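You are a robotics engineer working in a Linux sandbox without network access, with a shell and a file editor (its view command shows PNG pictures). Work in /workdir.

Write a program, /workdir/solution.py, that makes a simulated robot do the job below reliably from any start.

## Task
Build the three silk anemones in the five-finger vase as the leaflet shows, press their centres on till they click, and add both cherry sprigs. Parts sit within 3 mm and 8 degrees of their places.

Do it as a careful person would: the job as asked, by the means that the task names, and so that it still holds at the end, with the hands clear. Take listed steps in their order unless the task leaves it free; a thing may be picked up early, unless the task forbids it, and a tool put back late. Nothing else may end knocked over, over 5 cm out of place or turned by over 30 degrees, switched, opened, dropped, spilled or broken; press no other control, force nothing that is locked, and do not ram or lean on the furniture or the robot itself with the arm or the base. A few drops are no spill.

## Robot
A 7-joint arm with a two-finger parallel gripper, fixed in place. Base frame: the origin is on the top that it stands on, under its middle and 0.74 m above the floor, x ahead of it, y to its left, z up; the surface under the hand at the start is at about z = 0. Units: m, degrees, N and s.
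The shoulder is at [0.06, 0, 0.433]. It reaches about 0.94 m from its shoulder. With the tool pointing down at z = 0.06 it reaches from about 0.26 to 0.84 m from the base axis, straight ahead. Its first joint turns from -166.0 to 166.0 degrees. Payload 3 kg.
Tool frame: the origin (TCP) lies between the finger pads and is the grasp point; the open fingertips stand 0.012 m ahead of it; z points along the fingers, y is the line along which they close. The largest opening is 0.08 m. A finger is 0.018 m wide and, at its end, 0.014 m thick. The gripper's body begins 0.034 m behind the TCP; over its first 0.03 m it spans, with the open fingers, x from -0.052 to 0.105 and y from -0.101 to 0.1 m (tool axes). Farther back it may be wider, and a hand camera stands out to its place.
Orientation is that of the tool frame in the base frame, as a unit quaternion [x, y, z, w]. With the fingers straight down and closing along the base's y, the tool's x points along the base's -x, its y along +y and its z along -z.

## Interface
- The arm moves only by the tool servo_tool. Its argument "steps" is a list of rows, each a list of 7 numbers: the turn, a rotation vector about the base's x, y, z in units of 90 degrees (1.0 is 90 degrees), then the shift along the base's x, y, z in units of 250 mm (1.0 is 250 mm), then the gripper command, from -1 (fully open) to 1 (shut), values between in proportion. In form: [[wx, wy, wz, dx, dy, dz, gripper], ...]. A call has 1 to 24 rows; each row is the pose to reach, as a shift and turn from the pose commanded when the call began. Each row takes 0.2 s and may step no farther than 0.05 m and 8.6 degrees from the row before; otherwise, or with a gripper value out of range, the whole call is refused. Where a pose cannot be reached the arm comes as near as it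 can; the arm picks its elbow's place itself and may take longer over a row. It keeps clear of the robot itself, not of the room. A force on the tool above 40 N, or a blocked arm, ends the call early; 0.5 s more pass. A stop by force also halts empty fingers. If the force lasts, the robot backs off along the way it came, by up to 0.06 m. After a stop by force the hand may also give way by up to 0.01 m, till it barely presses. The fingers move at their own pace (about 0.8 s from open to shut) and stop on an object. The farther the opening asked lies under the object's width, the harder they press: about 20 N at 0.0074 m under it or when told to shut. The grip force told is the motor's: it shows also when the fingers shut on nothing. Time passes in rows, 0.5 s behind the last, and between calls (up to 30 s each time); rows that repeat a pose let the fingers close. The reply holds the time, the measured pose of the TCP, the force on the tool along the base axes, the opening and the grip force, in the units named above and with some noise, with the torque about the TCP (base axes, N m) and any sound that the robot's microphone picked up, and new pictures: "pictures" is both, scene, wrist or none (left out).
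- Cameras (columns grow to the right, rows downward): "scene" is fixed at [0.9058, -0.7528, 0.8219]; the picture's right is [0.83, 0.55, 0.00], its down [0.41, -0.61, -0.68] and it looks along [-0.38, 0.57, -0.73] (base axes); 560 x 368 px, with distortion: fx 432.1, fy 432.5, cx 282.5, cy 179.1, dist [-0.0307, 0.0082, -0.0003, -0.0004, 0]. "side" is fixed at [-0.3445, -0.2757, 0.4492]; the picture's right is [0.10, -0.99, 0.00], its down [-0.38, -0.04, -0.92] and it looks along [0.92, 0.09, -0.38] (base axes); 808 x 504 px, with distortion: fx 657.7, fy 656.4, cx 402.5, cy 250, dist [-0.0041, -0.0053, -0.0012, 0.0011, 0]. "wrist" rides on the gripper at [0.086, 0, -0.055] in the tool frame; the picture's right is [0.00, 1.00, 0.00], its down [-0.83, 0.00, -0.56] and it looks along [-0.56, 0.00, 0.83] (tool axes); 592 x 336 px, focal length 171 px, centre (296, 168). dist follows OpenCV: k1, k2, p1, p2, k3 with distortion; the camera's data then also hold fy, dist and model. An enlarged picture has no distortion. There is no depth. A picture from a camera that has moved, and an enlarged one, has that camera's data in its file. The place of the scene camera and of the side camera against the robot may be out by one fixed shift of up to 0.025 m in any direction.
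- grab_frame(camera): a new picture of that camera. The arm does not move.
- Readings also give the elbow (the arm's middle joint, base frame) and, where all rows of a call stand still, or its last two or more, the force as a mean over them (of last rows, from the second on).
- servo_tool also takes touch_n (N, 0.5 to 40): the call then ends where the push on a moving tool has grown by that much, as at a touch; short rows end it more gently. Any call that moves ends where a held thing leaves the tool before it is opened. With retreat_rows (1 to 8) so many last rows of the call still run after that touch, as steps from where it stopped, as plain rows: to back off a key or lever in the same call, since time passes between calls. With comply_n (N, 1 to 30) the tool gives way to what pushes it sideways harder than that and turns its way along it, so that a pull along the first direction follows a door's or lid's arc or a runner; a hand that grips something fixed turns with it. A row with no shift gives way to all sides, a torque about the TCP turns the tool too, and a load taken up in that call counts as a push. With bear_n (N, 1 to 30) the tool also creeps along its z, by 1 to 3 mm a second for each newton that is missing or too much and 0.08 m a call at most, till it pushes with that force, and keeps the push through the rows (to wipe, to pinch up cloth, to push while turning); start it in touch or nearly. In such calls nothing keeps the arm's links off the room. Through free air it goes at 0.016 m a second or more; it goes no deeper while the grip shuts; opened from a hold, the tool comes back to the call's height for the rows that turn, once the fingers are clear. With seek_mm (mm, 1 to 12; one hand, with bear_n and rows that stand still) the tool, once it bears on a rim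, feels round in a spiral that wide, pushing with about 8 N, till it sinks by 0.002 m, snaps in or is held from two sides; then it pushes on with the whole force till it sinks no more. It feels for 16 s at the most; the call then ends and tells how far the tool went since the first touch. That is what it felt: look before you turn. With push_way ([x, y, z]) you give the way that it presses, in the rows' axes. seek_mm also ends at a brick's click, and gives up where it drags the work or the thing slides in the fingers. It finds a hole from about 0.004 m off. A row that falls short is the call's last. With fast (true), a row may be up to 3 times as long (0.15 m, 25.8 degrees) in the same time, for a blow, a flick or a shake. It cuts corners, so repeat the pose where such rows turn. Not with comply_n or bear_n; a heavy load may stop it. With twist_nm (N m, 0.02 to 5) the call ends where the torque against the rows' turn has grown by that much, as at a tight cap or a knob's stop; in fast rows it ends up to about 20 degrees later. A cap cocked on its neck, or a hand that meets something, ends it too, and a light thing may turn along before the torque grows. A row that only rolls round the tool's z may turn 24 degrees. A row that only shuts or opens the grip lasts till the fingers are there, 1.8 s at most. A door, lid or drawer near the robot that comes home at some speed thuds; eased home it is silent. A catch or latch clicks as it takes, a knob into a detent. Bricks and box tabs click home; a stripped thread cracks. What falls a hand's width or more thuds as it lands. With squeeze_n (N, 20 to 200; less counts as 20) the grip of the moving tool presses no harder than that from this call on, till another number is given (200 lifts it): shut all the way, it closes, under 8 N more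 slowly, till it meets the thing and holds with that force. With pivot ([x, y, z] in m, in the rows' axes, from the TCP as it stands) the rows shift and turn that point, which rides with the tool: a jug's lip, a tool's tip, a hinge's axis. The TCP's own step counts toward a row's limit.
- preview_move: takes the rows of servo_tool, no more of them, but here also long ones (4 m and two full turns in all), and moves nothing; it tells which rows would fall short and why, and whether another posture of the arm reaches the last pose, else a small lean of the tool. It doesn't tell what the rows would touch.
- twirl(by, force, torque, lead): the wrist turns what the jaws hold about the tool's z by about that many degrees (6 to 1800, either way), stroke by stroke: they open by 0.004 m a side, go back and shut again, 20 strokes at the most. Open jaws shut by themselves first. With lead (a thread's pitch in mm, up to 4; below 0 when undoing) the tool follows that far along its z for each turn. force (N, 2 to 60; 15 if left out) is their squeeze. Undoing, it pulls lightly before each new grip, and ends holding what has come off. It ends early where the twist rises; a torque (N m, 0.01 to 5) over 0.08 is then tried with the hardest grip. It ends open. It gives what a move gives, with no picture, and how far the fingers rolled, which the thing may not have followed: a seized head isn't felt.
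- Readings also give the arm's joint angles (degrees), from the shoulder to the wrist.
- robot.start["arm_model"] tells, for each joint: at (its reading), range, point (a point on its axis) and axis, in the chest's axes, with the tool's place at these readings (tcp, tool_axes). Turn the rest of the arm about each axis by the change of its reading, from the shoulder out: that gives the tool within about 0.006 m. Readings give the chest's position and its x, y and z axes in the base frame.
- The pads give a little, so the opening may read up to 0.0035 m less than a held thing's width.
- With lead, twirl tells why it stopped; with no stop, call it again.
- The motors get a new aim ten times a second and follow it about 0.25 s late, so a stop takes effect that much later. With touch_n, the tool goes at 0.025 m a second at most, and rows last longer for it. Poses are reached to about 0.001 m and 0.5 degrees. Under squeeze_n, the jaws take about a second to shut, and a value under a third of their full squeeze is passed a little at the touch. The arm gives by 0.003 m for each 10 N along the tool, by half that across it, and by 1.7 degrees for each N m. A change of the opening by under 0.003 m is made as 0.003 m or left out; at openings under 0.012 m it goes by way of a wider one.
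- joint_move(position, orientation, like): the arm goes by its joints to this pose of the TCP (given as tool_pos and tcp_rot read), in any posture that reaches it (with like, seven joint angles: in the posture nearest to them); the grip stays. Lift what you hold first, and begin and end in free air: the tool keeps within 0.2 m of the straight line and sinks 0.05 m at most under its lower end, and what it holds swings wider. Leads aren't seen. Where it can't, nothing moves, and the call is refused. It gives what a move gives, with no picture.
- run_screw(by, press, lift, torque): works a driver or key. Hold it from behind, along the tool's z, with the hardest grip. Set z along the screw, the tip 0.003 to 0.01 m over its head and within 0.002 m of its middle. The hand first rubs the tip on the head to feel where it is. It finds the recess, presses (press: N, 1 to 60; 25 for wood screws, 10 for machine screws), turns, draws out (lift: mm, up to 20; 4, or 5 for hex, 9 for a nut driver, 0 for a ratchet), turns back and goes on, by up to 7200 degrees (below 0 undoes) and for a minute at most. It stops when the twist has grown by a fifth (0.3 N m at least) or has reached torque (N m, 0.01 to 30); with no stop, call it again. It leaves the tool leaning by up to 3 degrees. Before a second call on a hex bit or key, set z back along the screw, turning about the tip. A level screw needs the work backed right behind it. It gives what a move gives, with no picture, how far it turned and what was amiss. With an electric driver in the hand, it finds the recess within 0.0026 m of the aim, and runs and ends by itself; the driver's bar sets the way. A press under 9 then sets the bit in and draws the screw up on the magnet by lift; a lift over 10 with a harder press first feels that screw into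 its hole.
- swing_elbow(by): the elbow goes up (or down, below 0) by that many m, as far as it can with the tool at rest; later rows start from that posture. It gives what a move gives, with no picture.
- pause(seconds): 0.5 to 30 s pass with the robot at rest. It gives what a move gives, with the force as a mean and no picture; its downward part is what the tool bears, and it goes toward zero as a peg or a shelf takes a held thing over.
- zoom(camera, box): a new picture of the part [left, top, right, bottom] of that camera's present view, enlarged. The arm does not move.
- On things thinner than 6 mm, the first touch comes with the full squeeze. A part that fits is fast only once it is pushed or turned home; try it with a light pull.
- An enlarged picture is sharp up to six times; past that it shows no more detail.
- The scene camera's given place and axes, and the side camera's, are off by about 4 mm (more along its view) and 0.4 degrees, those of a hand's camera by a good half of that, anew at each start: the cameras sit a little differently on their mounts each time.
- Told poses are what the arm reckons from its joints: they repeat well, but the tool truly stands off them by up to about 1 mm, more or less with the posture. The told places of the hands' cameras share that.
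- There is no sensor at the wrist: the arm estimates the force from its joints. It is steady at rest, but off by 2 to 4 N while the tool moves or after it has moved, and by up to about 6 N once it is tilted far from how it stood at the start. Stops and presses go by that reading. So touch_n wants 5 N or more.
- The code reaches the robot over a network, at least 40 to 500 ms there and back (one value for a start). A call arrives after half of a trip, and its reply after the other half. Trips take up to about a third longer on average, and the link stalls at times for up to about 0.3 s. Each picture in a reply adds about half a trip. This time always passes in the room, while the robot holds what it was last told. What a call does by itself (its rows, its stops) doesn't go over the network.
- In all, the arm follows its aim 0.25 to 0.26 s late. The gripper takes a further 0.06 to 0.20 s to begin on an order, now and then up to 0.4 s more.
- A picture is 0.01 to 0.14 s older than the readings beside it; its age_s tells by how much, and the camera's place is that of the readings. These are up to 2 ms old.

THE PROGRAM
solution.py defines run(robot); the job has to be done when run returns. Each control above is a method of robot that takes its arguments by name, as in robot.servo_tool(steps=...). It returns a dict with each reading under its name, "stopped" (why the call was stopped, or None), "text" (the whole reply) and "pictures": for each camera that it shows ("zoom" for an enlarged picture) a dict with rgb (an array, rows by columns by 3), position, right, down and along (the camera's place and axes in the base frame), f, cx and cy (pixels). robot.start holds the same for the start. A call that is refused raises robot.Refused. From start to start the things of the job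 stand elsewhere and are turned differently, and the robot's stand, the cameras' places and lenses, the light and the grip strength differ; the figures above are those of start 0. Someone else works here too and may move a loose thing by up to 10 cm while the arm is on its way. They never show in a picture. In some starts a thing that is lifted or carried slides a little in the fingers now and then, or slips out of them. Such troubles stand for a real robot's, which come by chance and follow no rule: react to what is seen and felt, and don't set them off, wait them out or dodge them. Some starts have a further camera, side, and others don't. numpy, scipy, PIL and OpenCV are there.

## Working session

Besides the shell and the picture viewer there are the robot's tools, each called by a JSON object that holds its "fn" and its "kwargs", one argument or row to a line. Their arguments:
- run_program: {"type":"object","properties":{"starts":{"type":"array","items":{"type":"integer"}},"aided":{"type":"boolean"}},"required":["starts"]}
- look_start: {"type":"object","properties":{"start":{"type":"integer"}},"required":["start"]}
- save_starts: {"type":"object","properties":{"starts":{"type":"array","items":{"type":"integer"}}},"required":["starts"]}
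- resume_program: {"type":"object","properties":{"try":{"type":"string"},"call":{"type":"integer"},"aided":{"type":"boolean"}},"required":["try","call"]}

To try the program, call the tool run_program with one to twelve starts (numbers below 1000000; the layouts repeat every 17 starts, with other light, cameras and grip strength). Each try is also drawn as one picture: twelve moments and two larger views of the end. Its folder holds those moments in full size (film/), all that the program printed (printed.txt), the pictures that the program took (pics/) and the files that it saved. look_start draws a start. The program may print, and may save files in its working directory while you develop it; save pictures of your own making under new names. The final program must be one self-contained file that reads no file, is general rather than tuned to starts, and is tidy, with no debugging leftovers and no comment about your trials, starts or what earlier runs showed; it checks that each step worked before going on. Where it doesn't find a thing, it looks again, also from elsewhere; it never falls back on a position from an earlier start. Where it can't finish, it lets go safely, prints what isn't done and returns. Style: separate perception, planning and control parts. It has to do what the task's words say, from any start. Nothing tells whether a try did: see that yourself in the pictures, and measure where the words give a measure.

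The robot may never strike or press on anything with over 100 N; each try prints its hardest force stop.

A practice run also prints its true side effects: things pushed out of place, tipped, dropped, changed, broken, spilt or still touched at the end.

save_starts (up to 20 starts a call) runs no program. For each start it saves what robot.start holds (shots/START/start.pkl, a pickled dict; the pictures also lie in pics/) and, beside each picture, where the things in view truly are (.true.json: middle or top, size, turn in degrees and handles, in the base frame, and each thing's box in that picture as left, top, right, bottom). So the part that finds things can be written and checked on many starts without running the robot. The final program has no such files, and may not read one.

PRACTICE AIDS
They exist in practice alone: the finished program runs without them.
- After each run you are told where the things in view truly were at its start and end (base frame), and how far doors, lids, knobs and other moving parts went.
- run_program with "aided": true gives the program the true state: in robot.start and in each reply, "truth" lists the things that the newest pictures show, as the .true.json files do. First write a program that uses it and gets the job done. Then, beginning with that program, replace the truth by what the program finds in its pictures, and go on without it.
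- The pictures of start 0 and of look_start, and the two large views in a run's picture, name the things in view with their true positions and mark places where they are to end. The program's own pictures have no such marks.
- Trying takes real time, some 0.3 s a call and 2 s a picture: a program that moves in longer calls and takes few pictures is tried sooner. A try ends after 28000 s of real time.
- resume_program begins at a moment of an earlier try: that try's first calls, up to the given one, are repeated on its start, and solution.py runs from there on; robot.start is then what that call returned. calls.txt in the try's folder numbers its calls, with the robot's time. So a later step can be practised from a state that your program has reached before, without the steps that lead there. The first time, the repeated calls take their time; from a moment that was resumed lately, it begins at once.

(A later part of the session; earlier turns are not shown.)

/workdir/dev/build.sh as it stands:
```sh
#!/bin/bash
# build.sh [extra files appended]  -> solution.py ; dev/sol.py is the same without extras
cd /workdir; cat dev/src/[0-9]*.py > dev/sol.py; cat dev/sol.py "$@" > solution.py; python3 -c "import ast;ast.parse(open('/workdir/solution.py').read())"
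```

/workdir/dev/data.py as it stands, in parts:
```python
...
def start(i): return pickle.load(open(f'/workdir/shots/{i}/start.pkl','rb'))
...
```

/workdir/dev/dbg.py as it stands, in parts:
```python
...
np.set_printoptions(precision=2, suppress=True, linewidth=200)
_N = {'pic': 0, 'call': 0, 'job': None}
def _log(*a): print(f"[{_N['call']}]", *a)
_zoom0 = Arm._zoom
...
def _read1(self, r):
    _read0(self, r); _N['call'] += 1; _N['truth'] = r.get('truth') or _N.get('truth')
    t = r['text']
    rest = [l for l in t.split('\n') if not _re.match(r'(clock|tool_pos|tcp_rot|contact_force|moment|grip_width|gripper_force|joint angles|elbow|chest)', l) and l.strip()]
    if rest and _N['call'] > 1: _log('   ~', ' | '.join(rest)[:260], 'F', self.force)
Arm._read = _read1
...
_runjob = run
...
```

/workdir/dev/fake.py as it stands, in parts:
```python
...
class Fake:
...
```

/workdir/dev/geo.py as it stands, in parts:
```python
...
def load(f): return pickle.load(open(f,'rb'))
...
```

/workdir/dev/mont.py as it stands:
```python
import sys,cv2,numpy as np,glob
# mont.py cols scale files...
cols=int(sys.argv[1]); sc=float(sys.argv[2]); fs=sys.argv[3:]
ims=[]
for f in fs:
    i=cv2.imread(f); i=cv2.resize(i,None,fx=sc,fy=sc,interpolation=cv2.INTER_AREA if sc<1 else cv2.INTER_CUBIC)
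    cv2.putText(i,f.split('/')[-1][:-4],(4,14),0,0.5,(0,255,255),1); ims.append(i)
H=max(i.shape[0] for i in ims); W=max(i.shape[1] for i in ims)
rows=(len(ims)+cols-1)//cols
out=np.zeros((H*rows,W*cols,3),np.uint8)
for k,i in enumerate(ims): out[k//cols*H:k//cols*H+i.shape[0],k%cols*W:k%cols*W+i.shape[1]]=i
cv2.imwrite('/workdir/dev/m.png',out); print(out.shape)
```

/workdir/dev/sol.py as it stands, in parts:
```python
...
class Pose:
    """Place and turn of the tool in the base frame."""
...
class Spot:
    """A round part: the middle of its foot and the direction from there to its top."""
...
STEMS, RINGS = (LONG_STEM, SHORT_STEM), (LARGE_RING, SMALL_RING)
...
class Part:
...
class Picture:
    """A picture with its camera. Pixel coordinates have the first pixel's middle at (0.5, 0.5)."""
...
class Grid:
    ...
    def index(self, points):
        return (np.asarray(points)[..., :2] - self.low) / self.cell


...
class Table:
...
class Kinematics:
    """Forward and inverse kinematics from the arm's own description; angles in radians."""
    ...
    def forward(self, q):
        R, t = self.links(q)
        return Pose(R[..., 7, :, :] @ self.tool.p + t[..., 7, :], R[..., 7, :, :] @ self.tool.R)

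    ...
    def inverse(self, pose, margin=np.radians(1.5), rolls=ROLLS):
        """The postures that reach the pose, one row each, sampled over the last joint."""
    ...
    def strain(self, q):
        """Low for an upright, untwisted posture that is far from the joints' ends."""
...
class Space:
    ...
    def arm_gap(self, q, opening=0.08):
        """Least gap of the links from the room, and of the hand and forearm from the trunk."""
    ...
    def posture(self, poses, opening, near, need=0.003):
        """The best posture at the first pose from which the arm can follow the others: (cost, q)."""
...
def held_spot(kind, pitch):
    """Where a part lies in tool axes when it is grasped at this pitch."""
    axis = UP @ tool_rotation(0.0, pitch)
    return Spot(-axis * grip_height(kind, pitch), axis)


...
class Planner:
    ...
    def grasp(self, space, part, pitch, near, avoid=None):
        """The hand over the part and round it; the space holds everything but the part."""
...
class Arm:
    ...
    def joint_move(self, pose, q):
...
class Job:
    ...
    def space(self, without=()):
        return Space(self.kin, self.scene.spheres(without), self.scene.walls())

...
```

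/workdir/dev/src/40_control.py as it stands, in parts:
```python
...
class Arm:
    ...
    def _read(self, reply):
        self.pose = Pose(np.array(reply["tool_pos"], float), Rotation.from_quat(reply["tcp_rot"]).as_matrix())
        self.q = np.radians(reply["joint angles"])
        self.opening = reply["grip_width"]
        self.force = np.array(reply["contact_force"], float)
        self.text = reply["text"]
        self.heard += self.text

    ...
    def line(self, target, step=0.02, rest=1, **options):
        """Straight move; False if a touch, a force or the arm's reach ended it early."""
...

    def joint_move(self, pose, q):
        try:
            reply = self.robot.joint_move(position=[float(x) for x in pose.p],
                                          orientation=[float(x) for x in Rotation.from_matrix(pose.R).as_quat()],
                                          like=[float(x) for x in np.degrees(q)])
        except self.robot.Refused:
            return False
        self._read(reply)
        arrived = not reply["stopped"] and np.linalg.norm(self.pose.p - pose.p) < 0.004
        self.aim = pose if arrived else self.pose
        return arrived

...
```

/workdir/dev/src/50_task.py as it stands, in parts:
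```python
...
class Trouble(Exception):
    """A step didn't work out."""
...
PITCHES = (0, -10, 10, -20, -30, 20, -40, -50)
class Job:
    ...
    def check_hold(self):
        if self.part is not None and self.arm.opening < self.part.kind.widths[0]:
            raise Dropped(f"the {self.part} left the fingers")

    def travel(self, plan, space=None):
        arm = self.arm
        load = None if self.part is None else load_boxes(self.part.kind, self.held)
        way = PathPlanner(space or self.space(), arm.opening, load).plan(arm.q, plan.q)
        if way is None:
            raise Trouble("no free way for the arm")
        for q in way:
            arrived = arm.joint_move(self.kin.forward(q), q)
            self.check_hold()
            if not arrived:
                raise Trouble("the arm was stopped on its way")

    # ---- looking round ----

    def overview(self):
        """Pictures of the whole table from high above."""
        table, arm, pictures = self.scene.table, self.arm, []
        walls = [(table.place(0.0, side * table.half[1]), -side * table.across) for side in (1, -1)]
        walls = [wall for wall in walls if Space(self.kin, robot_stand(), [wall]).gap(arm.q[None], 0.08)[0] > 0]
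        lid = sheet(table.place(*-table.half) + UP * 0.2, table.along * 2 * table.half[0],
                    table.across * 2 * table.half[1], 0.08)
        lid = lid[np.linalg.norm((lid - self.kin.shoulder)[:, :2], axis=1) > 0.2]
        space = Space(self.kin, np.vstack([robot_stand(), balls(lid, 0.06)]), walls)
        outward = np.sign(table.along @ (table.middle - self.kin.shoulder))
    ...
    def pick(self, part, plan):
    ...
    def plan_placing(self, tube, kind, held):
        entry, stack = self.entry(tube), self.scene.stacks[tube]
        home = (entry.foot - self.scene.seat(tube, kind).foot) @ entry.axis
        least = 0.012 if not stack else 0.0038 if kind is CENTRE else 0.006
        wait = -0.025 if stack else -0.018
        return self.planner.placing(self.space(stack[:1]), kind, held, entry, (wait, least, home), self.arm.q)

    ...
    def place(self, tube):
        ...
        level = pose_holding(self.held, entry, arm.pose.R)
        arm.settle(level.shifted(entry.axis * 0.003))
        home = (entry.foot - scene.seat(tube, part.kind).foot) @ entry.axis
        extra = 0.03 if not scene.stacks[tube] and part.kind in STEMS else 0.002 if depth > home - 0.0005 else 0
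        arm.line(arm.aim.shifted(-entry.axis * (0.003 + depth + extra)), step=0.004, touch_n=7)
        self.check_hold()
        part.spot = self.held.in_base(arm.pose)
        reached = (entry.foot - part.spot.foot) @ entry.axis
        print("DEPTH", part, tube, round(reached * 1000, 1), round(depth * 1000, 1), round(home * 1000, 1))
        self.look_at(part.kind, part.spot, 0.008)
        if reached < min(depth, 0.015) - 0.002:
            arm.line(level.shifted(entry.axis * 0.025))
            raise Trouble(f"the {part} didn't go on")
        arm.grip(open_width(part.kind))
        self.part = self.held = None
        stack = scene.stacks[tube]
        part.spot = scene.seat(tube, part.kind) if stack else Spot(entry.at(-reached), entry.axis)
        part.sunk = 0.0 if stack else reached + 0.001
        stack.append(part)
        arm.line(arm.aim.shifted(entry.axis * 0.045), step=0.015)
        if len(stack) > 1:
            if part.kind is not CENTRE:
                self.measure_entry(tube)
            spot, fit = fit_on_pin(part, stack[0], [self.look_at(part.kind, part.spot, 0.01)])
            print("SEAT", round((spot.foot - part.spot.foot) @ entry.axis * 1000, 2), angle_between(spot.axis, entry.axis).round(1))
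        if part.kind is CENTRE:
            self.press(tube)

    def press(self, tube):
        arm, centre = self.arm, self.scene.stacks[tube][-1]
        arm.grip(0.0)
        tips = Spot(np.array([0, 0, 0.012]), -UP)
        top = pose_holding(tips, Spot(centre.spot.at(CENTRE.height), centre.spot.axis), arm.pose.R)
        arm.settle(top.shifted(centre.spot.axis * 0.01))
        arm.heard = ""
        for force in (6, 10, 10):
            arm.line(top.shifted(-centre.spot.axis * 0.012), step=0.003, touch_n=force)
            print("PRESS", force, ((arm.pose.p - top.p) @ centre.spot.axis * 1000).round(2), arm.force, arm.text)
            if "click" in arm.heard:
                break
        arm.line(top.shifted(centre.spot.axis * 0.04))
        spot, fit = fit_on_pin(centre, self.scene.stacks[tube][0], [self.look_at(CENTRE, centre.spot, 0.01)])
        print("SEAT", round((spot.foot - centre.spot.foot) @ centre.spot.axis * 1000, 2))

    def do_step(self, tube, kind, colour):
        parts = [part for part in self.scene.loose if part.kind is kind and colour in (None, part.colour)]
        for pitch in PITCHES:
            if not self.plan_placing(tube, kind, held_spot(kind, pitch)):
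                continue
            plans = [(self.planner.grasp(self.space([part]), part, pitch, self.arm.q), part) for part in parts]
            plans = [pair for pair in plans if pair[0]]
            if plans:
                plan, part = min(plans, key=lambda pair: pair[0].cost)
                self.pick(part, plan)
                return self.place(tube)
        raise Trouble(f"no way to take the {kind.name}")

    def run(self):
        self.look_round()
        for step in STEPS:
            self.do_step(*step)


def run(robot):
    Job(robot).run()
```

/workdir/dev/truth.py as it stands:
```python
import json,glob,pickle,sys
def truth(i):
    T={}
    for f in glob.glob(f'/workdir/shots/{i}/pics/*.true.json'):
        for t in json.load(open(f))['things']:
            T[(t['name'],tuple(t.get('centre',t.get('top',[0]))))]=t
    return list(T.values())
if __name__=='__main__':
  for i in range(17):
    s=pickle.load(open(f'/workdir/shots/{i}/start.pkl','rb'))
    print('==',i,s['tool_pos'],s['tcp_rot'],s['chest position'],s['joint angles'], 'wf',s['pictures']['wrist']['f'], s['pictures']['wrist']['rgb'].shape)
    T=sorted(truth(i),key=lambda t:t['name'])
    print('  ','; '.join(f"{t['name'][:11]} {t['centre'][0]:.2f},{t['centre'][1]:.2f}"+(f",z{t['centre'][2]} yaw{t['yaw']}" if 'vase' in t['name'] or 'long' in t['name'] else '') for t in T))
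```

```bash
cd /workdir; python3 - <<'E'
import re
s=open('dev/dbg.py').read()
s=s.replace('''def _log(*a): print(f"[{_N['call']}]", *a)''','''_LOG = open('log.txt', 'w')
def _log(*a): print(f"[{_N['call']}]", *a, file=_LOG, flush=True)''')
s=s.replace('''rest = [l for l in t.split('\\n') if not _re.match(r'(clock|''','''rest = [l for l in t.split('\\n') if not _re.match(r'(joints allow|mean force|clock|''')
s=s.replace('''def run(robot):
    try: _runjob(robot)
    except Exception: print(_tb.format_exc()[-900:])''','''class _Proxy:
    def __init__(s, r): s.r = r
    def __getattr__(s, n):
        f = getattr(s.r, n)
        if n in ('start', 'Refused'): return f
        def g(**k):
            try: out = f(**k)
            except s.r.Refused as e:
                _log('REFUSED', n, e, {a: np.round(b, 3).tolist() for a, b in k.items() if a != 'steps'}); raise
            if n in ('grab_frame', 'preview_move'): _N['call'] += 1
            if n == 'joint_move':
                d = np.array(out['joint angles']) - k['like']
                if np.abs(d).max() > 8: _log('   posture off', np.round(k['like']), np.round(d))
            return out
        return g
def run(robot):
    try: _runjob(_Proxy(robot))
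    except Exception: _log(_tb.format_exc()[-1500:]); print('EXC', _tb.format_exc()[-150:])''')
s=s.replace("_N = {'pic': 0, 'call': 0,","_N = {'pic': 0, 'call': -1,").replace("_N['call'] > 1:","_N['call'] > 0:")
open('dev/dbg.py','w').write(s)
s=open('dev/src/50_task.py').read()
s=s.replace('print("DEPTH"','_log("DEPTH"').replace('print("SEAT"','_log("SEAT"').replace('print("PRESS"','_log("PRESS"')
open('dev/src/50_task.py','w').write(s)
E
dev/build.sh dev/dbg.py; python3 - <<'E'
import pickle,numpy as np
s=pickle.load(open('/workdir/shots/3/start.pkl','rb'))
print(s['arm_model']['range'])
E
cd dev; python3 mont.py 3 0.8 ../runs/009_start3/f007.png ../runs/009_start3/f012.png ../runs/009_start3/f013.png
```

```text
[[-164.0, 164.0], [-99.0, 99.0], [-164.0, 164.0], [6.0, 174.0], [-164.0, 164.0], [-33.0, 179.0], [-209.0, 119.0]]
(269, 1422, 3)
```

View /workdir/dev/m.png

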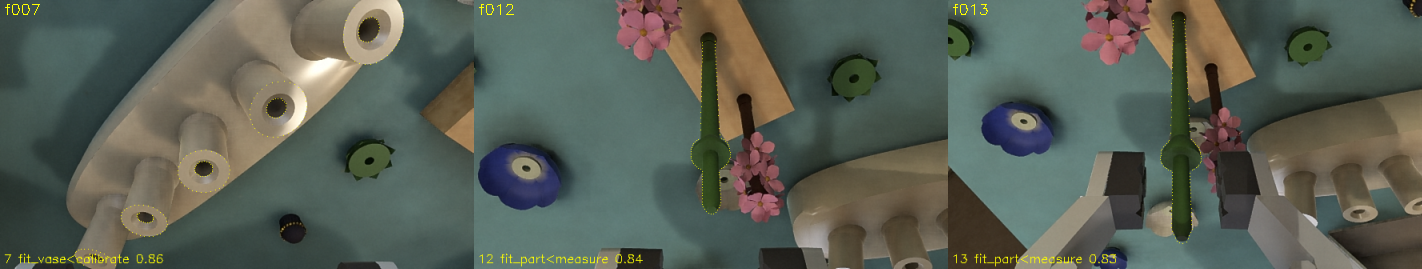

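{"fn": "run_program", "kwargs": {
  "starts": [3],
  "aided": true
}}

```text
start 3: the program ran to its end; ended at 67 s after 39 calls; force stops 0; side effects: fl stem2 is still touched; picture: runs/010_start3/film.png
truly, at the start (base frame, m): five-finger vase middle [0.451, -0.011, 0.04], turned 95.0 degrees; short flower stem middle [0.177, -0.204, 0.065], turned 20.0 degrees; calyx middle [0.298, -0.323, 0.005], turned -109.0 degrees; large petal ring middle [0.776, -0.167, 0.009], turned -113.0 degrees; small petal ring middle [0.55, -0.08, 0.008], turned 34.0 degrees; long flower stem middle [0.301, -0.159, 0.083], turned 20.0 degrees; calyx middle [0.349, -0.073, 0.005], turned 171.0 degrees; large petal ring middle [0.551, -0.211, 0.009], turned -157.0 degrees; small petal ring middle [0.424, -0.167, 0.008], turned 7.0 degrees; short flower stem middle [0.218, -0.189, 0.065], turned 20.0 degrees; calyx middle [0.207, -0.267, 0.005], turned -12.0 degrees; large petal ring middle [0.387, -0.312, 0.009], turned -149.0 degrees; small petal ring middle [0.637, -0.308, 0.008], turned -49.0 degrees; cherry blossom sprig middle [0.342, -0.144, 0.063], turned 20.0 degrees; cherry blossom sprig middle [0.259, -0.174, 0.063], turned 20.0 degrees; flower centre middle [0.326, 0.001, 0.01], turned -124.0 degrees
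truly, at the end (base frame, m): five-finger vase middle [0.451, -0.011, 0.04], turned 95.0 degrees; short flower stem middle [0.177, -0.204, 0.065], turned 20.0 degrees; calyx middle [0.298, -0.323, 0.005], turned -109.0 degrees; large petal ring middle [0.776, -0.167, 0.009], turned -113.0 degrees; small petal ring middle [0.55, -0.08, 0.008], turned 34.0 degrees; long flower stem middle [0.301, -0.159, 0.128], turned 18.0 degrees; calyx middle [0.349, -0.073, 0.005], turned 171.0 degrees; large petal ring middle [0.551, -0.211, 0.009], turned -157.0 degrees; small petal ring middle [0.424, -0.167, 0.008], turned 7.0 degrees; short flower stem middle [0.218, -0.189, 0.065], turned 20.0 degrees; calyx middle [0.207, -0.267, 0.005], turned -12.0 degrees; large petal ring middle [0.387, -0.312, 0.009], turned -149.0 degrees; small petal ring middle [0.637, -0.308, 0.008], turned -49.0 degrees; cherry blossom sprig middle [0.342, -0.144, 0.063], turned 20.0 degrees; cherry blossom sprig middle [0.259, -0.174, 0.063], turned 20.0 degrees; flower centre middle [0.326, 0.001, 0.01], turned -124.0 degrees
EXC ^^^
  File "solution.py", line 1625, in travel
    raise Trouble("the arm was stopped on its way")
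<run_path>.Trouble: the arm was stopped on its way
```

```bash
cd /workdir/runs/010_start3; grep -v '^  ' log.txt | cut -c1-420 | tail -12
```

```text
[23]   fit fit_vase<calibrate [7, 8, 9, 10] sup 0.86 vis 4.33 [ 1.49 -0.08  0.  ] [ 0.    0.   -0.08] [-1.21 -0.2  -0.72] [-0.14  0.07  0.  ]
[25] look_round -> long stem [ 299.35 -159.34]; short stem [ 216.58 -189.21]; short stem [ 175.19 -204.15]; sprig [ 257.96 -174.27]; sprig [ 340.74 -144.4 ]; red small ring [550.66 -79.72]; centre [326.8    1.36]; calyx [349.22 -72.79]; white large ring [ 551.86 -211.43]; white small ring [ 423.29 -166.69]; blue small ring [ 637.46 -308.3 ]; blue large ring [ 387.29 -313.24]; red large ring [ 777.5  -167.38]; calyx [
[25] do_step 2 long stem None cpu 3
[25] pick long stem [ 299.35 -159.34    6.  ] pitch 0 cost 3.33 q [ -69.   16.   43.  146.  152.  -24. -172.]
[30]   fit fit_part<measure [12] sup 0.82 vis 1.00 [ 2.66  0.19 -0.05] [-0.29 -0.83  0.  ]
[33]   fit fit_part<measure [13] sup 0.87 vis 1.00 [ 0.44  0.02 -0.09] [0.05 0.12 0.  ]
[38] pick -> w 4.6 held [ -0.11   0.44 141.15] [-0. -0. -1.]
[38] REFUSED joint_move it found no way there; nothing moved {'position': [0.48, -0.157, 0.253], 'orientation': [-0.609, 0.76, -0.133, 0.184], 'like': [-48.51, 1.748, 35.985, 152.009, 78.575, 5.924, -167.4]}
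[38] !! travel Trouble the arm was stopped on its way
[38] Traceback (most recent call last):
<run_path>.Trouble: the arm was stopped on its way
```

```bash
cd /workdir/dev; cat >> data.py <<'E'
KINDS={k.name:k for k in (S.LONG_STEM,S.SHORT_STEM,S.SPRIG,S.CALYX,S.LARGE_RING,S.SMALL_RING,S.CENTRE)}
def pic(run,n):
    d,p,R,o,e=pickle.load(open(glob.glob(f'/workdir/runs/{run:03d}_*/p{n:03d}.pkl')[0],'rb'))
    d=dict(d); d['rgb']=cv2.imdecode(d['rgb'],1); return S.Picture(d,e,S.Pose(p,R),o)
def job(run,call=None):
    import fake
    d=glob.glob(f'/workdir/runs/{run:03d}_*')[0]; i=int(d.split('start')[1].split('_')[0])%17
    f=sorted(glob.glob(d+'/state*.pkl'))[-1] if call is None else d+f'/state{call:04d}.pkl'
    st=pickle.load(open(f,'rb')); j=S.Job(fake.Fake(i)); s=j.scene
    s.table=S.Table(**st['table'])
    for k,c in (('vase',S.Vase),('rack',S.Rack),('leaflet',S.Leaflet)): setattr(s,k,st[k] and c(*st[k]))
    P=lambda p:S.Part(KINDS[p[0]],p[1],S.Spot(p[2],p[3]),p[4])
    s.loose=[P(p) for p in st['loose']]; s.stacks=[[P(p) for p in x] for x in st['stacks']]
    j.arm.camera_error=st['err']; j.arm.q=st['q']; return j
E
cat > a.py <<'E'
from data import *
np.set_printoptions(precision=2,suppress=True,linewidth=200)
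j=job(10); part=j.scene.loose[0]; sp=j.space([part])
def best(space,ready,work,costs,opening,near,pitch=0):
    for i in range(0,36,2):
        poses=[S.Pose(p.p[i],p.R[i]) for p in (ready,work)]
        po=space.posture(poses,opening,near)
        q=j.kin.inverse(poses[0]); k=j.kin.strain(q).argmin() if len(q) else None
        print(i*10,round(costs[i],2),po and (round(po[0],2),np.degrees(po[1]).round()), k is not None and (np.degrees(q[k]).round(), space.arm_gap(q[k:k+1],opening)))
j.planner._best=best
j.planner.grasp(sp,part,0,j.arm.q)
E
python3 a.py
```

```text
0 0.0 (np.float64(3.34), array([ -71.,   17.,   45.,  146.,  151.,  -24., -180.])) (array([ 23., -16., -72., 172., -50.,  19.,   0.]), array([-0.]))
20 0.0 (np.float64(3.36), array([ -71.,   17.,   45.,  146.,  151.,  -24., -200.])) (array([ 23., -16., -72., 172., -50.,  19., -20.]), array([-0.]))
40 0.0 (np.float64(3.89), array([   4.,   17.,  -46.,  147., -150.,  -25.,   72.])) (array([ 23., -16., -72., 172., -50.,  19., -40.]), array([-0.]))
60 0.0 (np.float64(3.8), array([   4.,   17.,  -46.,  147., -150.,  -25.,   52.])) (array([ 23., -16., -72., 172., -50.,  19., -60.]), array([-0.]))
80 0.07 (np.float64(3.73), array([   4.,   17.,  -46.,  147., -150.,  -25.,   32.])) (array([ 23., -16., -72., 172., -50.,  19., -80.]), array([-0.]))
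100 0.08 (np.float64(3.66), array([   4.,   17.,  -46.,  147., -150.,  -25.,   12.])) (array([  23.,  -16.,  -72.,  172.,  -50.,   19., -100.]), array([-0.]))
120 0.08 (np.float64(3.6), array([   4.,   17.,  -46.,  147., -150.,  -25.,   -8.])) (array([  23.,  -16.,  -72.,  172.,  -50.,   19., -120.]), array([-0.]))
140 0.07 (np.float64(3.55), array([   4.,   17.,  -46.,  147., -150.,  -25.,  -28.])) (array([  23.,  -16.,  -72.,  172.,  -50.,   19., -140.]), array([-0.]))
160 0.0 (np.float64(3.5), array([   4.,   17.,  -46.,  147., -150.,  -25.,  -48.])) (array([  23.,  -16.,  -72.,  172.,  -50.,   19., -160.]), array([-0.]))
180 0.0 (np.float64(3.46), array([   4.,   17.,  -46.,  147., -150.,  -25.,  -68.])) (array([  23.,  -16.,  -72.,  172.,  -50.,   19., -180.]), array([-0.]))
200 0.0 (np.float64(3.43), array([   4.,   17.,  -46.,  147., -150.,  -25.,  -88.])) (array([  23.,  -16.,  -72.,  172.,  -50.,   19., -200.]), array([-0.]))
220 0.0 (np.float64(3.41), array([   1.,   16.,  -41.,  146., -154.,  -24., -104.])) (array([-91., -16.,  73., 172.,  52.,  20.,  72.]), array([0.03]))
240 0.0 (np.float64(3.39), array([   1.,   16.,  -41.,  146., -154.,  -24., -124.])) (array([-91., -16.,  73., 172.,  52.,  20.,  52.]), array([0.03]))
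260 0.07 (np.float64(3.38), array([   1.,   16.,  -41.,  146., -154.,  -24., -144.])) (array([ 23., -16., -72., 172., -50.,  19., 100.]), array([-0.]))
280 0.08 (np.float64(3.37), array([ -67.,   16.,   40.,  146.,  154.,  -24., -104.])) (array([ 23., -16., -72., 172., -50.,  19.,  80.]), array([-0.]))
300 0.08 (np.float64(3.35), array([ -67.,   16.,   40.,  146.,  154.,  -24., -124.])) (array([ 23., -16., -72., 172., -50.,  19.,  60.]), array([-0.]))
320 0.07 (np.float64(3.34), array([ -67.,   16.,   40.,  146.,  154.,  -24., -144.])) (array([ 23., -16., -72., 172., -50.,  19.,  40.]), array([-0.]))
340 0.0 (np.float64(3.33), array([ -71.,   17.,   45.,  146.,  151.,  -24., -160.])) (array([ 23., -16., -72., 172., -50.,  19.,  20.]), array([-0.]))
```

```bash
cd /workdir; cat > dev/exp.py <<'E'

import pickle
np.set_printoptions(precision=3, suppress=True, linewidth=200)
def run(robot):
    print(list(robot.start.keys()))
    kin=Kinematics(pickle.load(open('/workdir/shots/3/start.pkl','rb')))
    q0=np.radians(robot.start['joint angles']); q1=np.radians([-48.51, 1.748, 35.985, 152.009, 78.575, 5.924, -167.4])
    print(np.degrees(q0), kin.forward(np.linspace(q0,q1,6)).p)
    def jm(q,like=True):
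        P=kin.forward(q)
        try:
            r=robot.joint_move(position=P.p.tolist(),orientation=Rotation.from_matrix(P.R).as_quat().tolist(),**({'like':np.degrees(q).tolist()} if like else {}))
            print('ok',np.degrees(q).round(),r['joint angles'],r['clock'],r['stopped']); return True
        except robot.Refused as e: print('no',np.degrees(q).round(),e); return False
    for s in (1,0.75,0.5,0.25,0.1):
        if jm(q0+s*(q1-q0)): break
    for s in (1,0.75,0.5):
        if jm(q0+s*(q1-q0)): break
    jm(q1); jm(q1,False)
E
dev/build.sh dev/exp.py
```

```text
(no output)
```

{"fn": "resume_program", "kwargs": {
  "try": "010_start3",
  "call": 39,
  "aided": true
}}

```text
refused: call: 1 to 38 in that try
```

{"fn": "resume_program", "kwargs": {
  "try": "010_start3",
  "call": 38,
  "aided": true
}}

```text
start 3: the program ran to its end; ended at 72 s after 6 calls; force stops 0; side effects: fl stem2 is still touched; picture: runs/011_start3/film.png
truly, at the start (base frame, m): five-finger vase middle [0.451, -0.011, 0.04], turned 95.0 degrees; short flower stem middle [0.177, -0.204, 0.065], turned 20.0 degrees; calyx middle [0.298, -0.323, 0.005], turned -109.0 degrees; large petal ring middle [0.776, -0.167, 0.009], turned -113.0 degrees; small petal ring middle [0.55, -0.08, 0.008], turned 34.0 degrees; long flower stem middle [0.301, -0.159, 0.083], turned 20.0 degrees; calyx middle [0.349, -0.073, 0.005], turned 171.0 degrees; large petal ring middle [0.551, -0.211, 0.009], turned -157.0 degrees; small petal ring middle [0.424, -0.167, 0.008], turned 7.0 degrees; short flower stem middle [0.218, -0.189, 0.065], turned 20.0 degrees; calyx middle [0.207, -0.267, 0.005], turned -12.0 degrees; large petal ring middle [0.387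, -0.312, 0.009], turned -149.0 degrees; small petal ring middle [0.637, -0.308, 0.008], turned -49.0 degrees; cherry blossom sprig middle [0.342, -0.144, 0.063], turned 20.0 degrees; cherry blossom sprig middle [0.259, -0.174, 0.063], turned 20.0 degrees; flower centre middle [0.326, 0.001, 0.01], turned -124.0 degrees
truly, at the end (base frame, m): five-finger vase middle [0.451, -0.011, 0.04], turned 95.0 degrees; short flower stem middle [0.177, -0.204, 0.065], turned 20.0 degrees; calyx middle [0.298, -0.323, 0.005], turned -109.0 degrees; large petal ring middle [0.776, -0.167, 0.009], turned -113.0 degrees; small petal ring middle [0.55, -0.08, 0.008], turned 34.0 degrees; long flower stem middle [0.508, -0.156, 0.195], turned 103.0 degrees; calyx middle [0.349, -0.073, 0.005], turned 171.0 degrees; large petal ring middle [0.551, -0.211, 0.009], turned -157.0 degrees; small petal ring middle [0.424, -0.167, 0.008], turned 7.0 degrees; short flower stem middle [0.218, -0.189, 0.065], turned 20.0 degrees; calyx middle [0.207, -0.267, 0.005], turned -12.0 degrees; large petal ring middle [0.387, -0.312, 0.009], turned -149.0 degrees; small petal ring middle [0.637, -0.308, 0.008], turned -49.0 degrees; cherry blossom sprig middle [0.342, -0.144, 0.063], turned 20.0 degrees; cherry blossom sprig middle [0.259, -0.174, 0.063], turned 20.0 degrees; flower centre middle [0.326, 0.001, 0.01], turned -124.0 degrees
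['stopped', 'text', 'clock', 'tool_pos', 'tcp_rot', 'contact_force', 'moment', 'grip_width', 'gripper_force', 'joint angles', 'elbow', "joints allow a turn about the tool's z of", 'chest position', 'chest axes', 'truth', 'pictures', 'arm_model']
[ -73.1   16.5   48.2  147.4  148.2  -23.8 -166.8] [[ 0.301 -0.158  0.192]
 [ 0.331 -0.189  0.196]
 [ 0.371 -0.205  0.206]
 [ 0.412 -0.204  0.221]
 [ 0.451 -0.186  0.238]
 [ 0.48  -0.157  0.253]]
no [ -49.    2.   36.  152.   79.    6. -167.] it found no way there; nothing moved
no [ -55.    5.   39.  151.   96.   -2. -167.] it found no way there; nothing moved
ok [ -61.    9.   42.  150.  113.   -9. -167.] [-62.2, 9.6, 42.8, 148.6, 117.6, -9.3, -172.0] 67.9 None
ok [ -49.    2.   36.  152.   79.    6. -167.] [-51.0, 1.8, 38.4, 152.0, 78.6, 5.8, -167.4] 69.7 None
ok [ -49.    2.   36.  152.   79.    6. -167.] [-51.0, 1.9, 38.5, 152.0, 78.6, 5.7, -167.3] 70.6 None
ok [ -49.    2.   36.  152.   79.    6. -167.] [-51.0, 1.8, 38.5, 152.0, 78.6, 5.7, -167.3] 71.6 None
```

```bash
cd /workdir; python3 - <<'E'
s=open('dev/src/50_task.py').read()
old=s[s.index("        for q in way:\n"):s.index("    # ---- looking round ----")]
new='''        for q in way:
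            self.hop(q)

    def hop(self, q, splits=3):
        """One straight move of the joints; in halves where the arm won't take it whole."""
        arm, pose = self.arm, self.kin.forward(q)
        arrived = arm.joint_move(pose, q)
        if arrived is None and splits:
            self.hop((arm.q + q) / 2, splits - 1)
            return self.hop(q, splits - 1)
        if arrived is None:
            arrived = arm.line(pose)
        self.check_hold()
        if not arrived:
            raise Trouble("the arm was stopped on its way")

'''
s=s.replace(old,new)
old=s[s.index("    def do_step(self"):s.index("    def run(self)")]
new='''    def choose(self, tube, kind, parts):
        """The part and grasp that serve best for both taking and placing."""
        best = (np.inf, None, None)
        for pitch in PITCHES:
            cost = abs(pitch) * (0.1 if kind in STEMS else 0.05)
            placing = cost < best[0] and self.plan_placing(tube, kind, held_spot(kind, pitch))
            for part in parts if placing and cost + placing.cost < best[0] else ():
                plan = self.planner.grasp(self.space([part]), part, pitch, self.arm.q)
                if plan and cost + placing.cost + plan.cost < best[0]:
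                    best = (cost + placing.cost + plan.cost, part, plan)
        return best[1:]

    def do_step(self, tube, kind, colour):
        parts = [part for part in self.scene.loose if part.kind is kind and colour in (None, part.colour)]
        part, plan = self.choose(tube, kind, parts)
        if plan is None:
            raise Trouble(f"no way to take the {kind.name}")
        self.pick(part, plan)
        self.place(tube)

'''
s=s.replace(old,new)
open('dev/src/50_task.py','w').write(s)
s=open('dev/src/40_control.py').read()
s=s.replace('''    def joint_move(self, pose, q):
        try:''','''    def joint_move(self, pose, q):
        """Whether the arm arrived; None if it refused to go."""
        try:''').replace('''        except self.robot.Refused:
            return False
        self._read(reply)
        arrived''','''        except self.robot.Refused:
            return None
        self._read(reply)
        arrived''')
open('dev/src/40_control.py','w').write(s)
E
dev/build.sh dev/dbg.py
```

```text
(no output)
```

{"fn": "run_program", "kwargs": {
  "starts": [3],
  "aided": true
}}

```text
start 3: the program ran to its end; ended at 299 s after 209 calls; force stops 0; side effects: fl blue outer is still touched; picture: runs/012_start3/film.png
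truly, at the start (base frame, m): five-finger vase middle [0.451, -0.011, 0.04], turned 95.0 degrees; short flower stem middle [0.177, -0.204, 0.065], turned 20.0 degrees; calyx middle [0.298, -0.323, 0.005], turned -109.0 degrees; large petal ring middle [0.776, -0.167, 0.009], turned -113.0 degrees; small petal ring middle [0.55, -0.08, 0.008], turned 34.0 degrees; long flower stem middle [0.301, -0.159, 0.083], turned 20.0 degrees; calyx middle [0.349, -0.073, 0.005], turned 171.0 degrees; large petal ring middle [0.551, -0.211, 0.009], turned -157.0 degrees; small petal ring middle [0.424, -0.167, 0.008], turned 7.0 degrees; short flower stem middle [0.218, -0.189, 0.065], turned 20.0 degrees; calyx middle [0.207, -0.267, 0.005], turned -12.0 degrees; large petal ring middle [0.387, -0.312, 0.009], turned -149.0 degrees; small petal ring middle [0.637, -0.308, 0.008], turned -49.0 degrees; cherry blossom sprig middle [0.342, -0.144, 0.063], turned 20.0 degrees; cherry blossom sprig middle [0.259, -0.174, 0.063], turned 20.0 degrees; flower centre middle [0.326, 0.001, 0.01], turned -124.0 degrees
truly, at the end (base frame, m): five-finger vase middle [0.451, -0.011, 0.04], turned 95.0 degrees; short flower stem middle [0.442, 0.081, 0.106], turned 57.0 degrees; calyx middle [0.461, -0.114, 0.142], turned -99.0 degrees; large petal ring middle [0.462, -0.117, 0.156], turned -144.0 degrees; small petal ring middle [0.55, -0.08, 0.008], turned 34.0 degrees; long flower stem middle [0.451, -0.011, 0.126], turned 1.0 degrees; calyx middle [0.452, -0.011, 0.182], turned 161.0 degrees; large petal ring middle [0.551, -0.211, 0.009], turned -157.0 degrees; small petal ring middle [0.424, -0.167, 0.008], turned 7.0 degrees; short flower stem middle [0.46, -0.103, 0.106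], turned 142.0 degrees; calyx middle [0.441, 0.092, 0.142], turned 87.0 degrees; large petal ring middle [0.44, 0.104, 0.199], turned -53.0 degrees; small petal ring middle [0.637, -0.308, 0.008], turned -49.0 degrees; cherry blossom sprig middle [0.342, -0.143, 0.063], turned 20.0 degrees; cherry blossom sprig middle [0.259, -0.173, 0.063], turned 20.0 degrees; flower centre middle [0.326, 0.001, 0.01], turned -124.0 degrees
EXC ^^^^^^^^
  File "solution.py", line 1801, in place
    raise Trouble(f"the {part} didn't go on")
<run_path>.Trouble: the blue large ring didn't go on
```

```bash
cd /workdir/runs/012_start3; tail -n +3 log.txt | cut -c1-260 | head -70
```

```text
[25] do_step 2 long stem None cpu 3
[25] pick long stem [ 299.43 -159.34    6.  ] pitch 10 cost 0.42 q [ -42.   -7.    9.  170.    1.   27. -184.]
[28]   fit fit_part<measure [12] sup 0.84 vis 1.00 [ 0.63  1.52 -0.05] [0.45 0.77 0.  ]
[31]   fit fit_part<measure [13] sup 0.78 vis 1.00 [ 0.17 -0.14 -0.04] [-0.07 -0.11  0.  ]
[34] pick -> w 4.7 held [ 24.87   0.78 140.62] [-0.17 -0.   -0.98]
[38]   fit fit_part<measure_held [14] sup 0.83 vis 0.49 [-1.29 -0.64  0.18] [0.2  0.71 0.  ]
[38] measure_held -> w 4.7 held [ 25.33  -0.34 140.47] [-0.19 -0.   -0.98] q [ -15.   -2.   12.  153.   13.   36. -145.]
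[39]   fit fit_mouth<measure_entry [15] sup 0.84 vis 0.95 [-0.05  0.13  0.03] [0. 0. 0.]
[44]    ~ stopped in row 10: the force on the tool changed by as much as was asked; the commanded pose now lies on the row's line, as far along as the tool got F [-1.4 -0.3  2.6]
[44] DEPTH long stem 2 28.2 35.0 35.0
[47] do_step 0 short stem None cpu 6
[47] pick short stem [ 216.66 -189.2     6.  ] pitch 0 cost 2.63 q [ -86.   18.   50.  158.  125.  -17. -164.]
[52]   fit fit_part<measure [17] sup 0.74 vis 1.00 [ 1.85  0.4  -0.05] [-0.11 -0.61  0.  ]
[55]   fit fit_part<measure [18] sup 0.85 vis 1.00 [ 0.18  0.09 -0.1 ] [0.08 0.19 0.  ]
[60] pick -> w 4.6 held [ -0.48  -0.13 105.35] [ 0.  0. -1.]
[61] REFUSED joint_move it found no way there; nothing moved {'position': [0.421, -0.273, 0.197], 'orientation': [-0.482, 0.852, -0.119, 0.165], 'like': [-66.804, 14.826, 36.494, 146.577, 82.36, 1.489, -174.0]}
[65]   fit fit_part<measure_held [19] sup 0.79 vis 0.44 [ 0.27 -0.34  0.69] [ 0.06 -0.03  0.  ]
[65] measure_held -> w 4.6 held [ -0.26  -0.58 106.04] [ 0.  0. -1.] q [ -32.   10.   12.  147.   22.   32. -160.]
[66]   fit fit_mouth<measure_entry [20] sup 0.85 vis 0.96 [0.02 0.27 0.03] [0. 0. 0.]
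[68]    ~ stopped in row 10: the force on the tool changed by as much as was asked; the commanded pose now lies on the row's line, as far along as the tool got F [-0.2 -0.6  1.3]
[68] DEPTH short stem 0 28.7 35.0 35.0
[71] do_step 4 short stem None cpu 10
[71] pick short stem [ 175.27 -204.14    6.  ] pitch 20 cost 0.69 q [ -48.   -0.  -13.  171.   -1.   29. -180.]
[75]   fit fit_part<measure [22] sup 0.77 vis 1.00 [ 1.73  1.01 -0.06] [0.48 0.27 0.  ]
[78]   fit fit_part<measure [23] sup 0.86 vis 1.00 [ 0.01 -0.41 -0.09] [-0.37 -0.25  0.  ]
[82] pick -> w 4.7 held [ 36.7   -0.25 101.1 ] [-0.34  0.   -0.94]
[87]   fit fit_part<measure_held [24] sup 0.77 vis 0.54 [-0.4  -0.16  0.04] [-0.04  0.09  0.  ]
[87] measure_held -> w 4.6 held [ 36.47  -0.35 101.08] [-0.34  0.   -0.94] q [   6.   10.   10.  144.   -6.   46. -136.]
[88]   fit fit_mouth<measure_entry [25] sup 0.85 vis 0.97 [-0.11 -0.12  0.05] [0. 0. 0.]
[90]    ~ stopped in row 10: the force on the tool changed by as much as was asked; the commanded pose now lies on the row's line, as far along as the tool got F [-1.2  2.6  3.5]
[90] DEPTH short stem 4 28.3 35.0 35.0
[93] do_step 0 calyx None cpu 15
[93] pick calyx [ 297.81 -322.69    0.  ] pitch 0 cost 0.07 q [ -54.   33.    0.  149.    1.   -2. -104.]
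[98]   fit fit_part<measure [27] sup 0.94 vis 1.00 [-0.44 -0.99 -0.22] [0. 0. 0.]
[101]   fit fit_part<measure [28] sup 0.91 vis 1.00 [ 0.46 -0.09 -0.45] [0. 0. 0.]
[105] pick -> w 24.7 held [ 0.09 -0.15 13.87] [ 0.  0. -1.]
[108]   fit fit_part<measure_held [29] sup 0.88 vis 0.81 [0.36 0.18 0.19] [0.37 0.15 0.  ]
[108] measure_held -> w 24.7 held [ 0.49 -0.05 14.07] [-0.    0.01 -1.  ] q [ -30.    9.   10.  147.   22.   33. -100.]
[109]   fit fit_pin<measure_entry [30] sup 0.84 vis 0.86 [-0.05  0.08 -0.15] [ 0.68 -0.18  0.  ]
[111]    ~ stopped in row 9: the force on the tool changed by as much as was asked; the commanded pose now lies on the row's line, as far along as the tool got F [-0.4  1.4  1.9]
[111] DEPTH calyx 0 26.1 26.6 26.6
[115]   fit fit_pin<measure_entry [32] sup 0.59 vis 1.28 [ 1.05  0.35 -0.08] [ 0.54 -0.36  0.  ]
[116]   fit fit_on_pin<place [33] sup 0.91 vis 0.55 [-0.03 -0.16  0.17] [-0.22  0.37  0.  ]
[116] SEAT 0.17 0.3
[116] do_step 4 calyx None cpu 17
[116] pick calyx [ 208.2  -266.85    0.  ] pitch 0 cost 0.07 q [ -61.   32.    1.  163.    1.  -15. -152.]
[119]   fit fit_part<measure [34] sup 0.93 vis 1.00 [-0.33 -0.94 -0.18] [0. 0. 0.]
[122]   fit fit_part<measure [35] sup 0.85 vis 1.00 [ 0.04  0.04 -0.28] [0. 0. 0.]
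[125] pick -> w 25.9 held [ 0.05 -0.35 14.16] [ 0.  0. -1.]
[130]   fit fit_part<measure_held [36] sup 0.90 vis 0.84 [0.41 0.25 0.62] [ 0.37 -0.04  0.  ]
[130] measure_held -> w 25.9 held [ 0.45 -0.2  14.77] [ 0.    0.01 -1.  ] q [  21.    5.   -3.  153.  -32.   29. -144.]
[131]   fit fit_pin<measure_entry [37] sup 0.70 vis 0.86 [ 0.15  0.37 -0.12] [-0.92  0.37  0.  ]
[134] DEPTH calyx 4 27.2 26.6 26.6
[138]   fit fit_pin<measure_entry [39] sup 0.71 vis 1.28 [-0.49 -0.35 -0.12] [-0.16  0.24  0.  ]
[139]   fit fit_on_pin<place [40] sup 0.91 vis 0.60 [ 0.19 -0.13  0.33] [ 0.05 -0.12  0.  ]
[139] SEAT 0.33 0.2
[139] do_step 2 calyx None cpu 19
[139] pick calyx [349.33 -72.51   0.  ] pitch -10 cost 1.67 q [  6.  30. -10. 160.  16.  -1. -48.]
[145]   fit fit_part<measure [41] sup 0.96 vis 1.00 [-0.54 -0.28 -0.21] [0. 0. 0.]
[148]   fit fit_part<measure [42] sup 0.88 vis 1.00 [ 0.16 -0.2  -0.28] [0. 0. 0.]
[151] pick -> w 26.5 held [-2.77 -0.14 15.44] [ 0.17 -0.   -0.99]
[156]   fit fit_part<measure_held [43] sup 0.90 vis 0.86 [-0.28  0.14  0.28] [ 0.27 -0.    0.  ]
[156] measure_held -> w 26.5 held [-3.06 -0.06 15.72] [ 0.17  0.   -0.99] q [  6.  -2.  -6. 151.  -6.  40. -16.]
[157]   fit fit_pin<measure_entry [44] sup 0.85 vis 0.79 [ 0.25 -0.05 -0.15] [ 0.17 -0.38  0.  ]
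[162]    ~ stopped in row 9: the force on the tool changed by as much as was asked; the commanded pose now lies on the row's line, as far along as the tool got F [-0.6  0.2  3.7]
[162] DEPTH calyx 2 26.4 26.6 26.6
[166]   fit fit_pin<measure_entry [46] sup 0.62 vis 1.29 [ 0.94 -0.02 -0.14] [-0.16 -0.31  0.  ]
[167]   fit fit_on_pin<place [47] sup 0.87 vis 0.57 [ 0.02 -0.04  0.06] [-0.05  0.83  0.  ]
[167] SEAT 0.07 0.6
[167] do_step 0 large ring red cpu 22
```

```bash
cd /workdir/runs/012_start3; tail -n +72 log.txt | cut -c1-260 | head -32; cd /workdir/dev;  python3 mont.py 3 0.9 $(ls ../runs/012_start3/f0*.png | tail -9)
```

```text
[167] do_step 0 large ring red cpu 22
[167] pick red large ring [ 776.66 -167.48    0.  ] pitch 0 cost 0.11 q [-12.  66.  -1.  70.   2.  44. -24.]
[170]   fit fit_part<measure [48] sup 0.95 vis 1.00 [-0.49 -0.14 -0.03] [0. 0. 0.]
[173]   fit fit_part<measure [49] sup 0.94 vis 1.00 [ 0.21 -0.14 -0.01] [0. 0. 0.]
[177] pick -> w 59.5 held [ 0.33 -0.03 16.94] [ 0. -0. -1.]
[179]   fit fit_part<measure_held [50] sup 0.90 vis 1.00 [0.25 0.3  0.18] [0.61 0.   0.  ]
[179] measure_held -> w 59.5 held [ 0.58  0.09 17.12] [ 0.    0.01 -1.  ] q [-20.   9.  -1. 146.  27.  35. -24.]
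[180]   fit fit_pin<measure_entry [51] sup 0.72 vis 1.28 [ 0.29 -1.04 -0.1 ] [-0.58 -0.19  0.  ]
[184]    ~ stopped in row 7: the force on the tool changed by as much as was asked; the commanded pose now lies on the row's line, as far along as the tool got F [-0.2  0.   3.2]
[184] DEPTH red large ring 0 15.7 16.6 16.6
[188]   fit fit_pin<measure_entry [53] sup 0.66 vis 1.25 [ 0.03 -0.13 -0.03] [-0.08 -0.12  0.  ]
[189]   fit fit_on_pin<place [54] sup 0.90 vis 0.58 [-0.13 -0.32  1.  ] [0.23 0.81 0.  ]
[189] SEAT 1.0 0.7
[189] do_step 4 large ring blue cpu 24
[189] pick blue large ring [ 386.96 -313.43    0.  ] pitch 0 cost 0.03 q [-44.  35.  -0. 140.   0.   5. -44.]
[193]   fit fit_part<measure [55] sup 0.95 vis 1.00 [-0.22  0.69 -0.04] [0. 0. 0.]
[196]   fit fit_part<measure [56] sup 0.94 vis 1.00 [0.31 0.19 0.01] [0. 0. 0.]
[199] pick -> w 58.1 held [-0.06 -0.01 17.03] [ 0. -0. -1.]
[203]   fit fit_part<measure_held [57] sup 0.47 vis 1.00 [-3.79  1.16 -1.15] [-4.12 -1.84  0.  ]
[203] measure_held -> w 55.4 held [-4.4   2.37 15.83] [ 0.03 -0.07 -1.  ] q [ 25.   5.  -6. 152. -31.  30. -44.]
[204]   fit fit_pin<measure_entry [58] sup 0.75 vis 1.28 [0.47 0.24 0.08] [ 0.35 -0.54  0.  ]
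[206]    ~ stopped in row 4: the force on the tool changed by as much as was asked; the commanded pose now lies on the row's line, as far along as the tool got F [ 0.2 -0.6  0.4]
[206] DEPTH blue large ring 4 2.8 16.6 16.6
[208] !! place Trouble the blue large ring didn't go on
[208] Traceback (most recent call last):
  File "solution.py", line 1939, in run
    try: _runjob(_Proxy(robot))
         ~~~~~~~^^^^^^^^^^^^^^^
  File "solution.py", line 1860, in run
    Job(robot).run()
    ~~~~~~~~~~~~~~^^
  File "solution.py", line 1856, in run
(906, 1599, 3)
```

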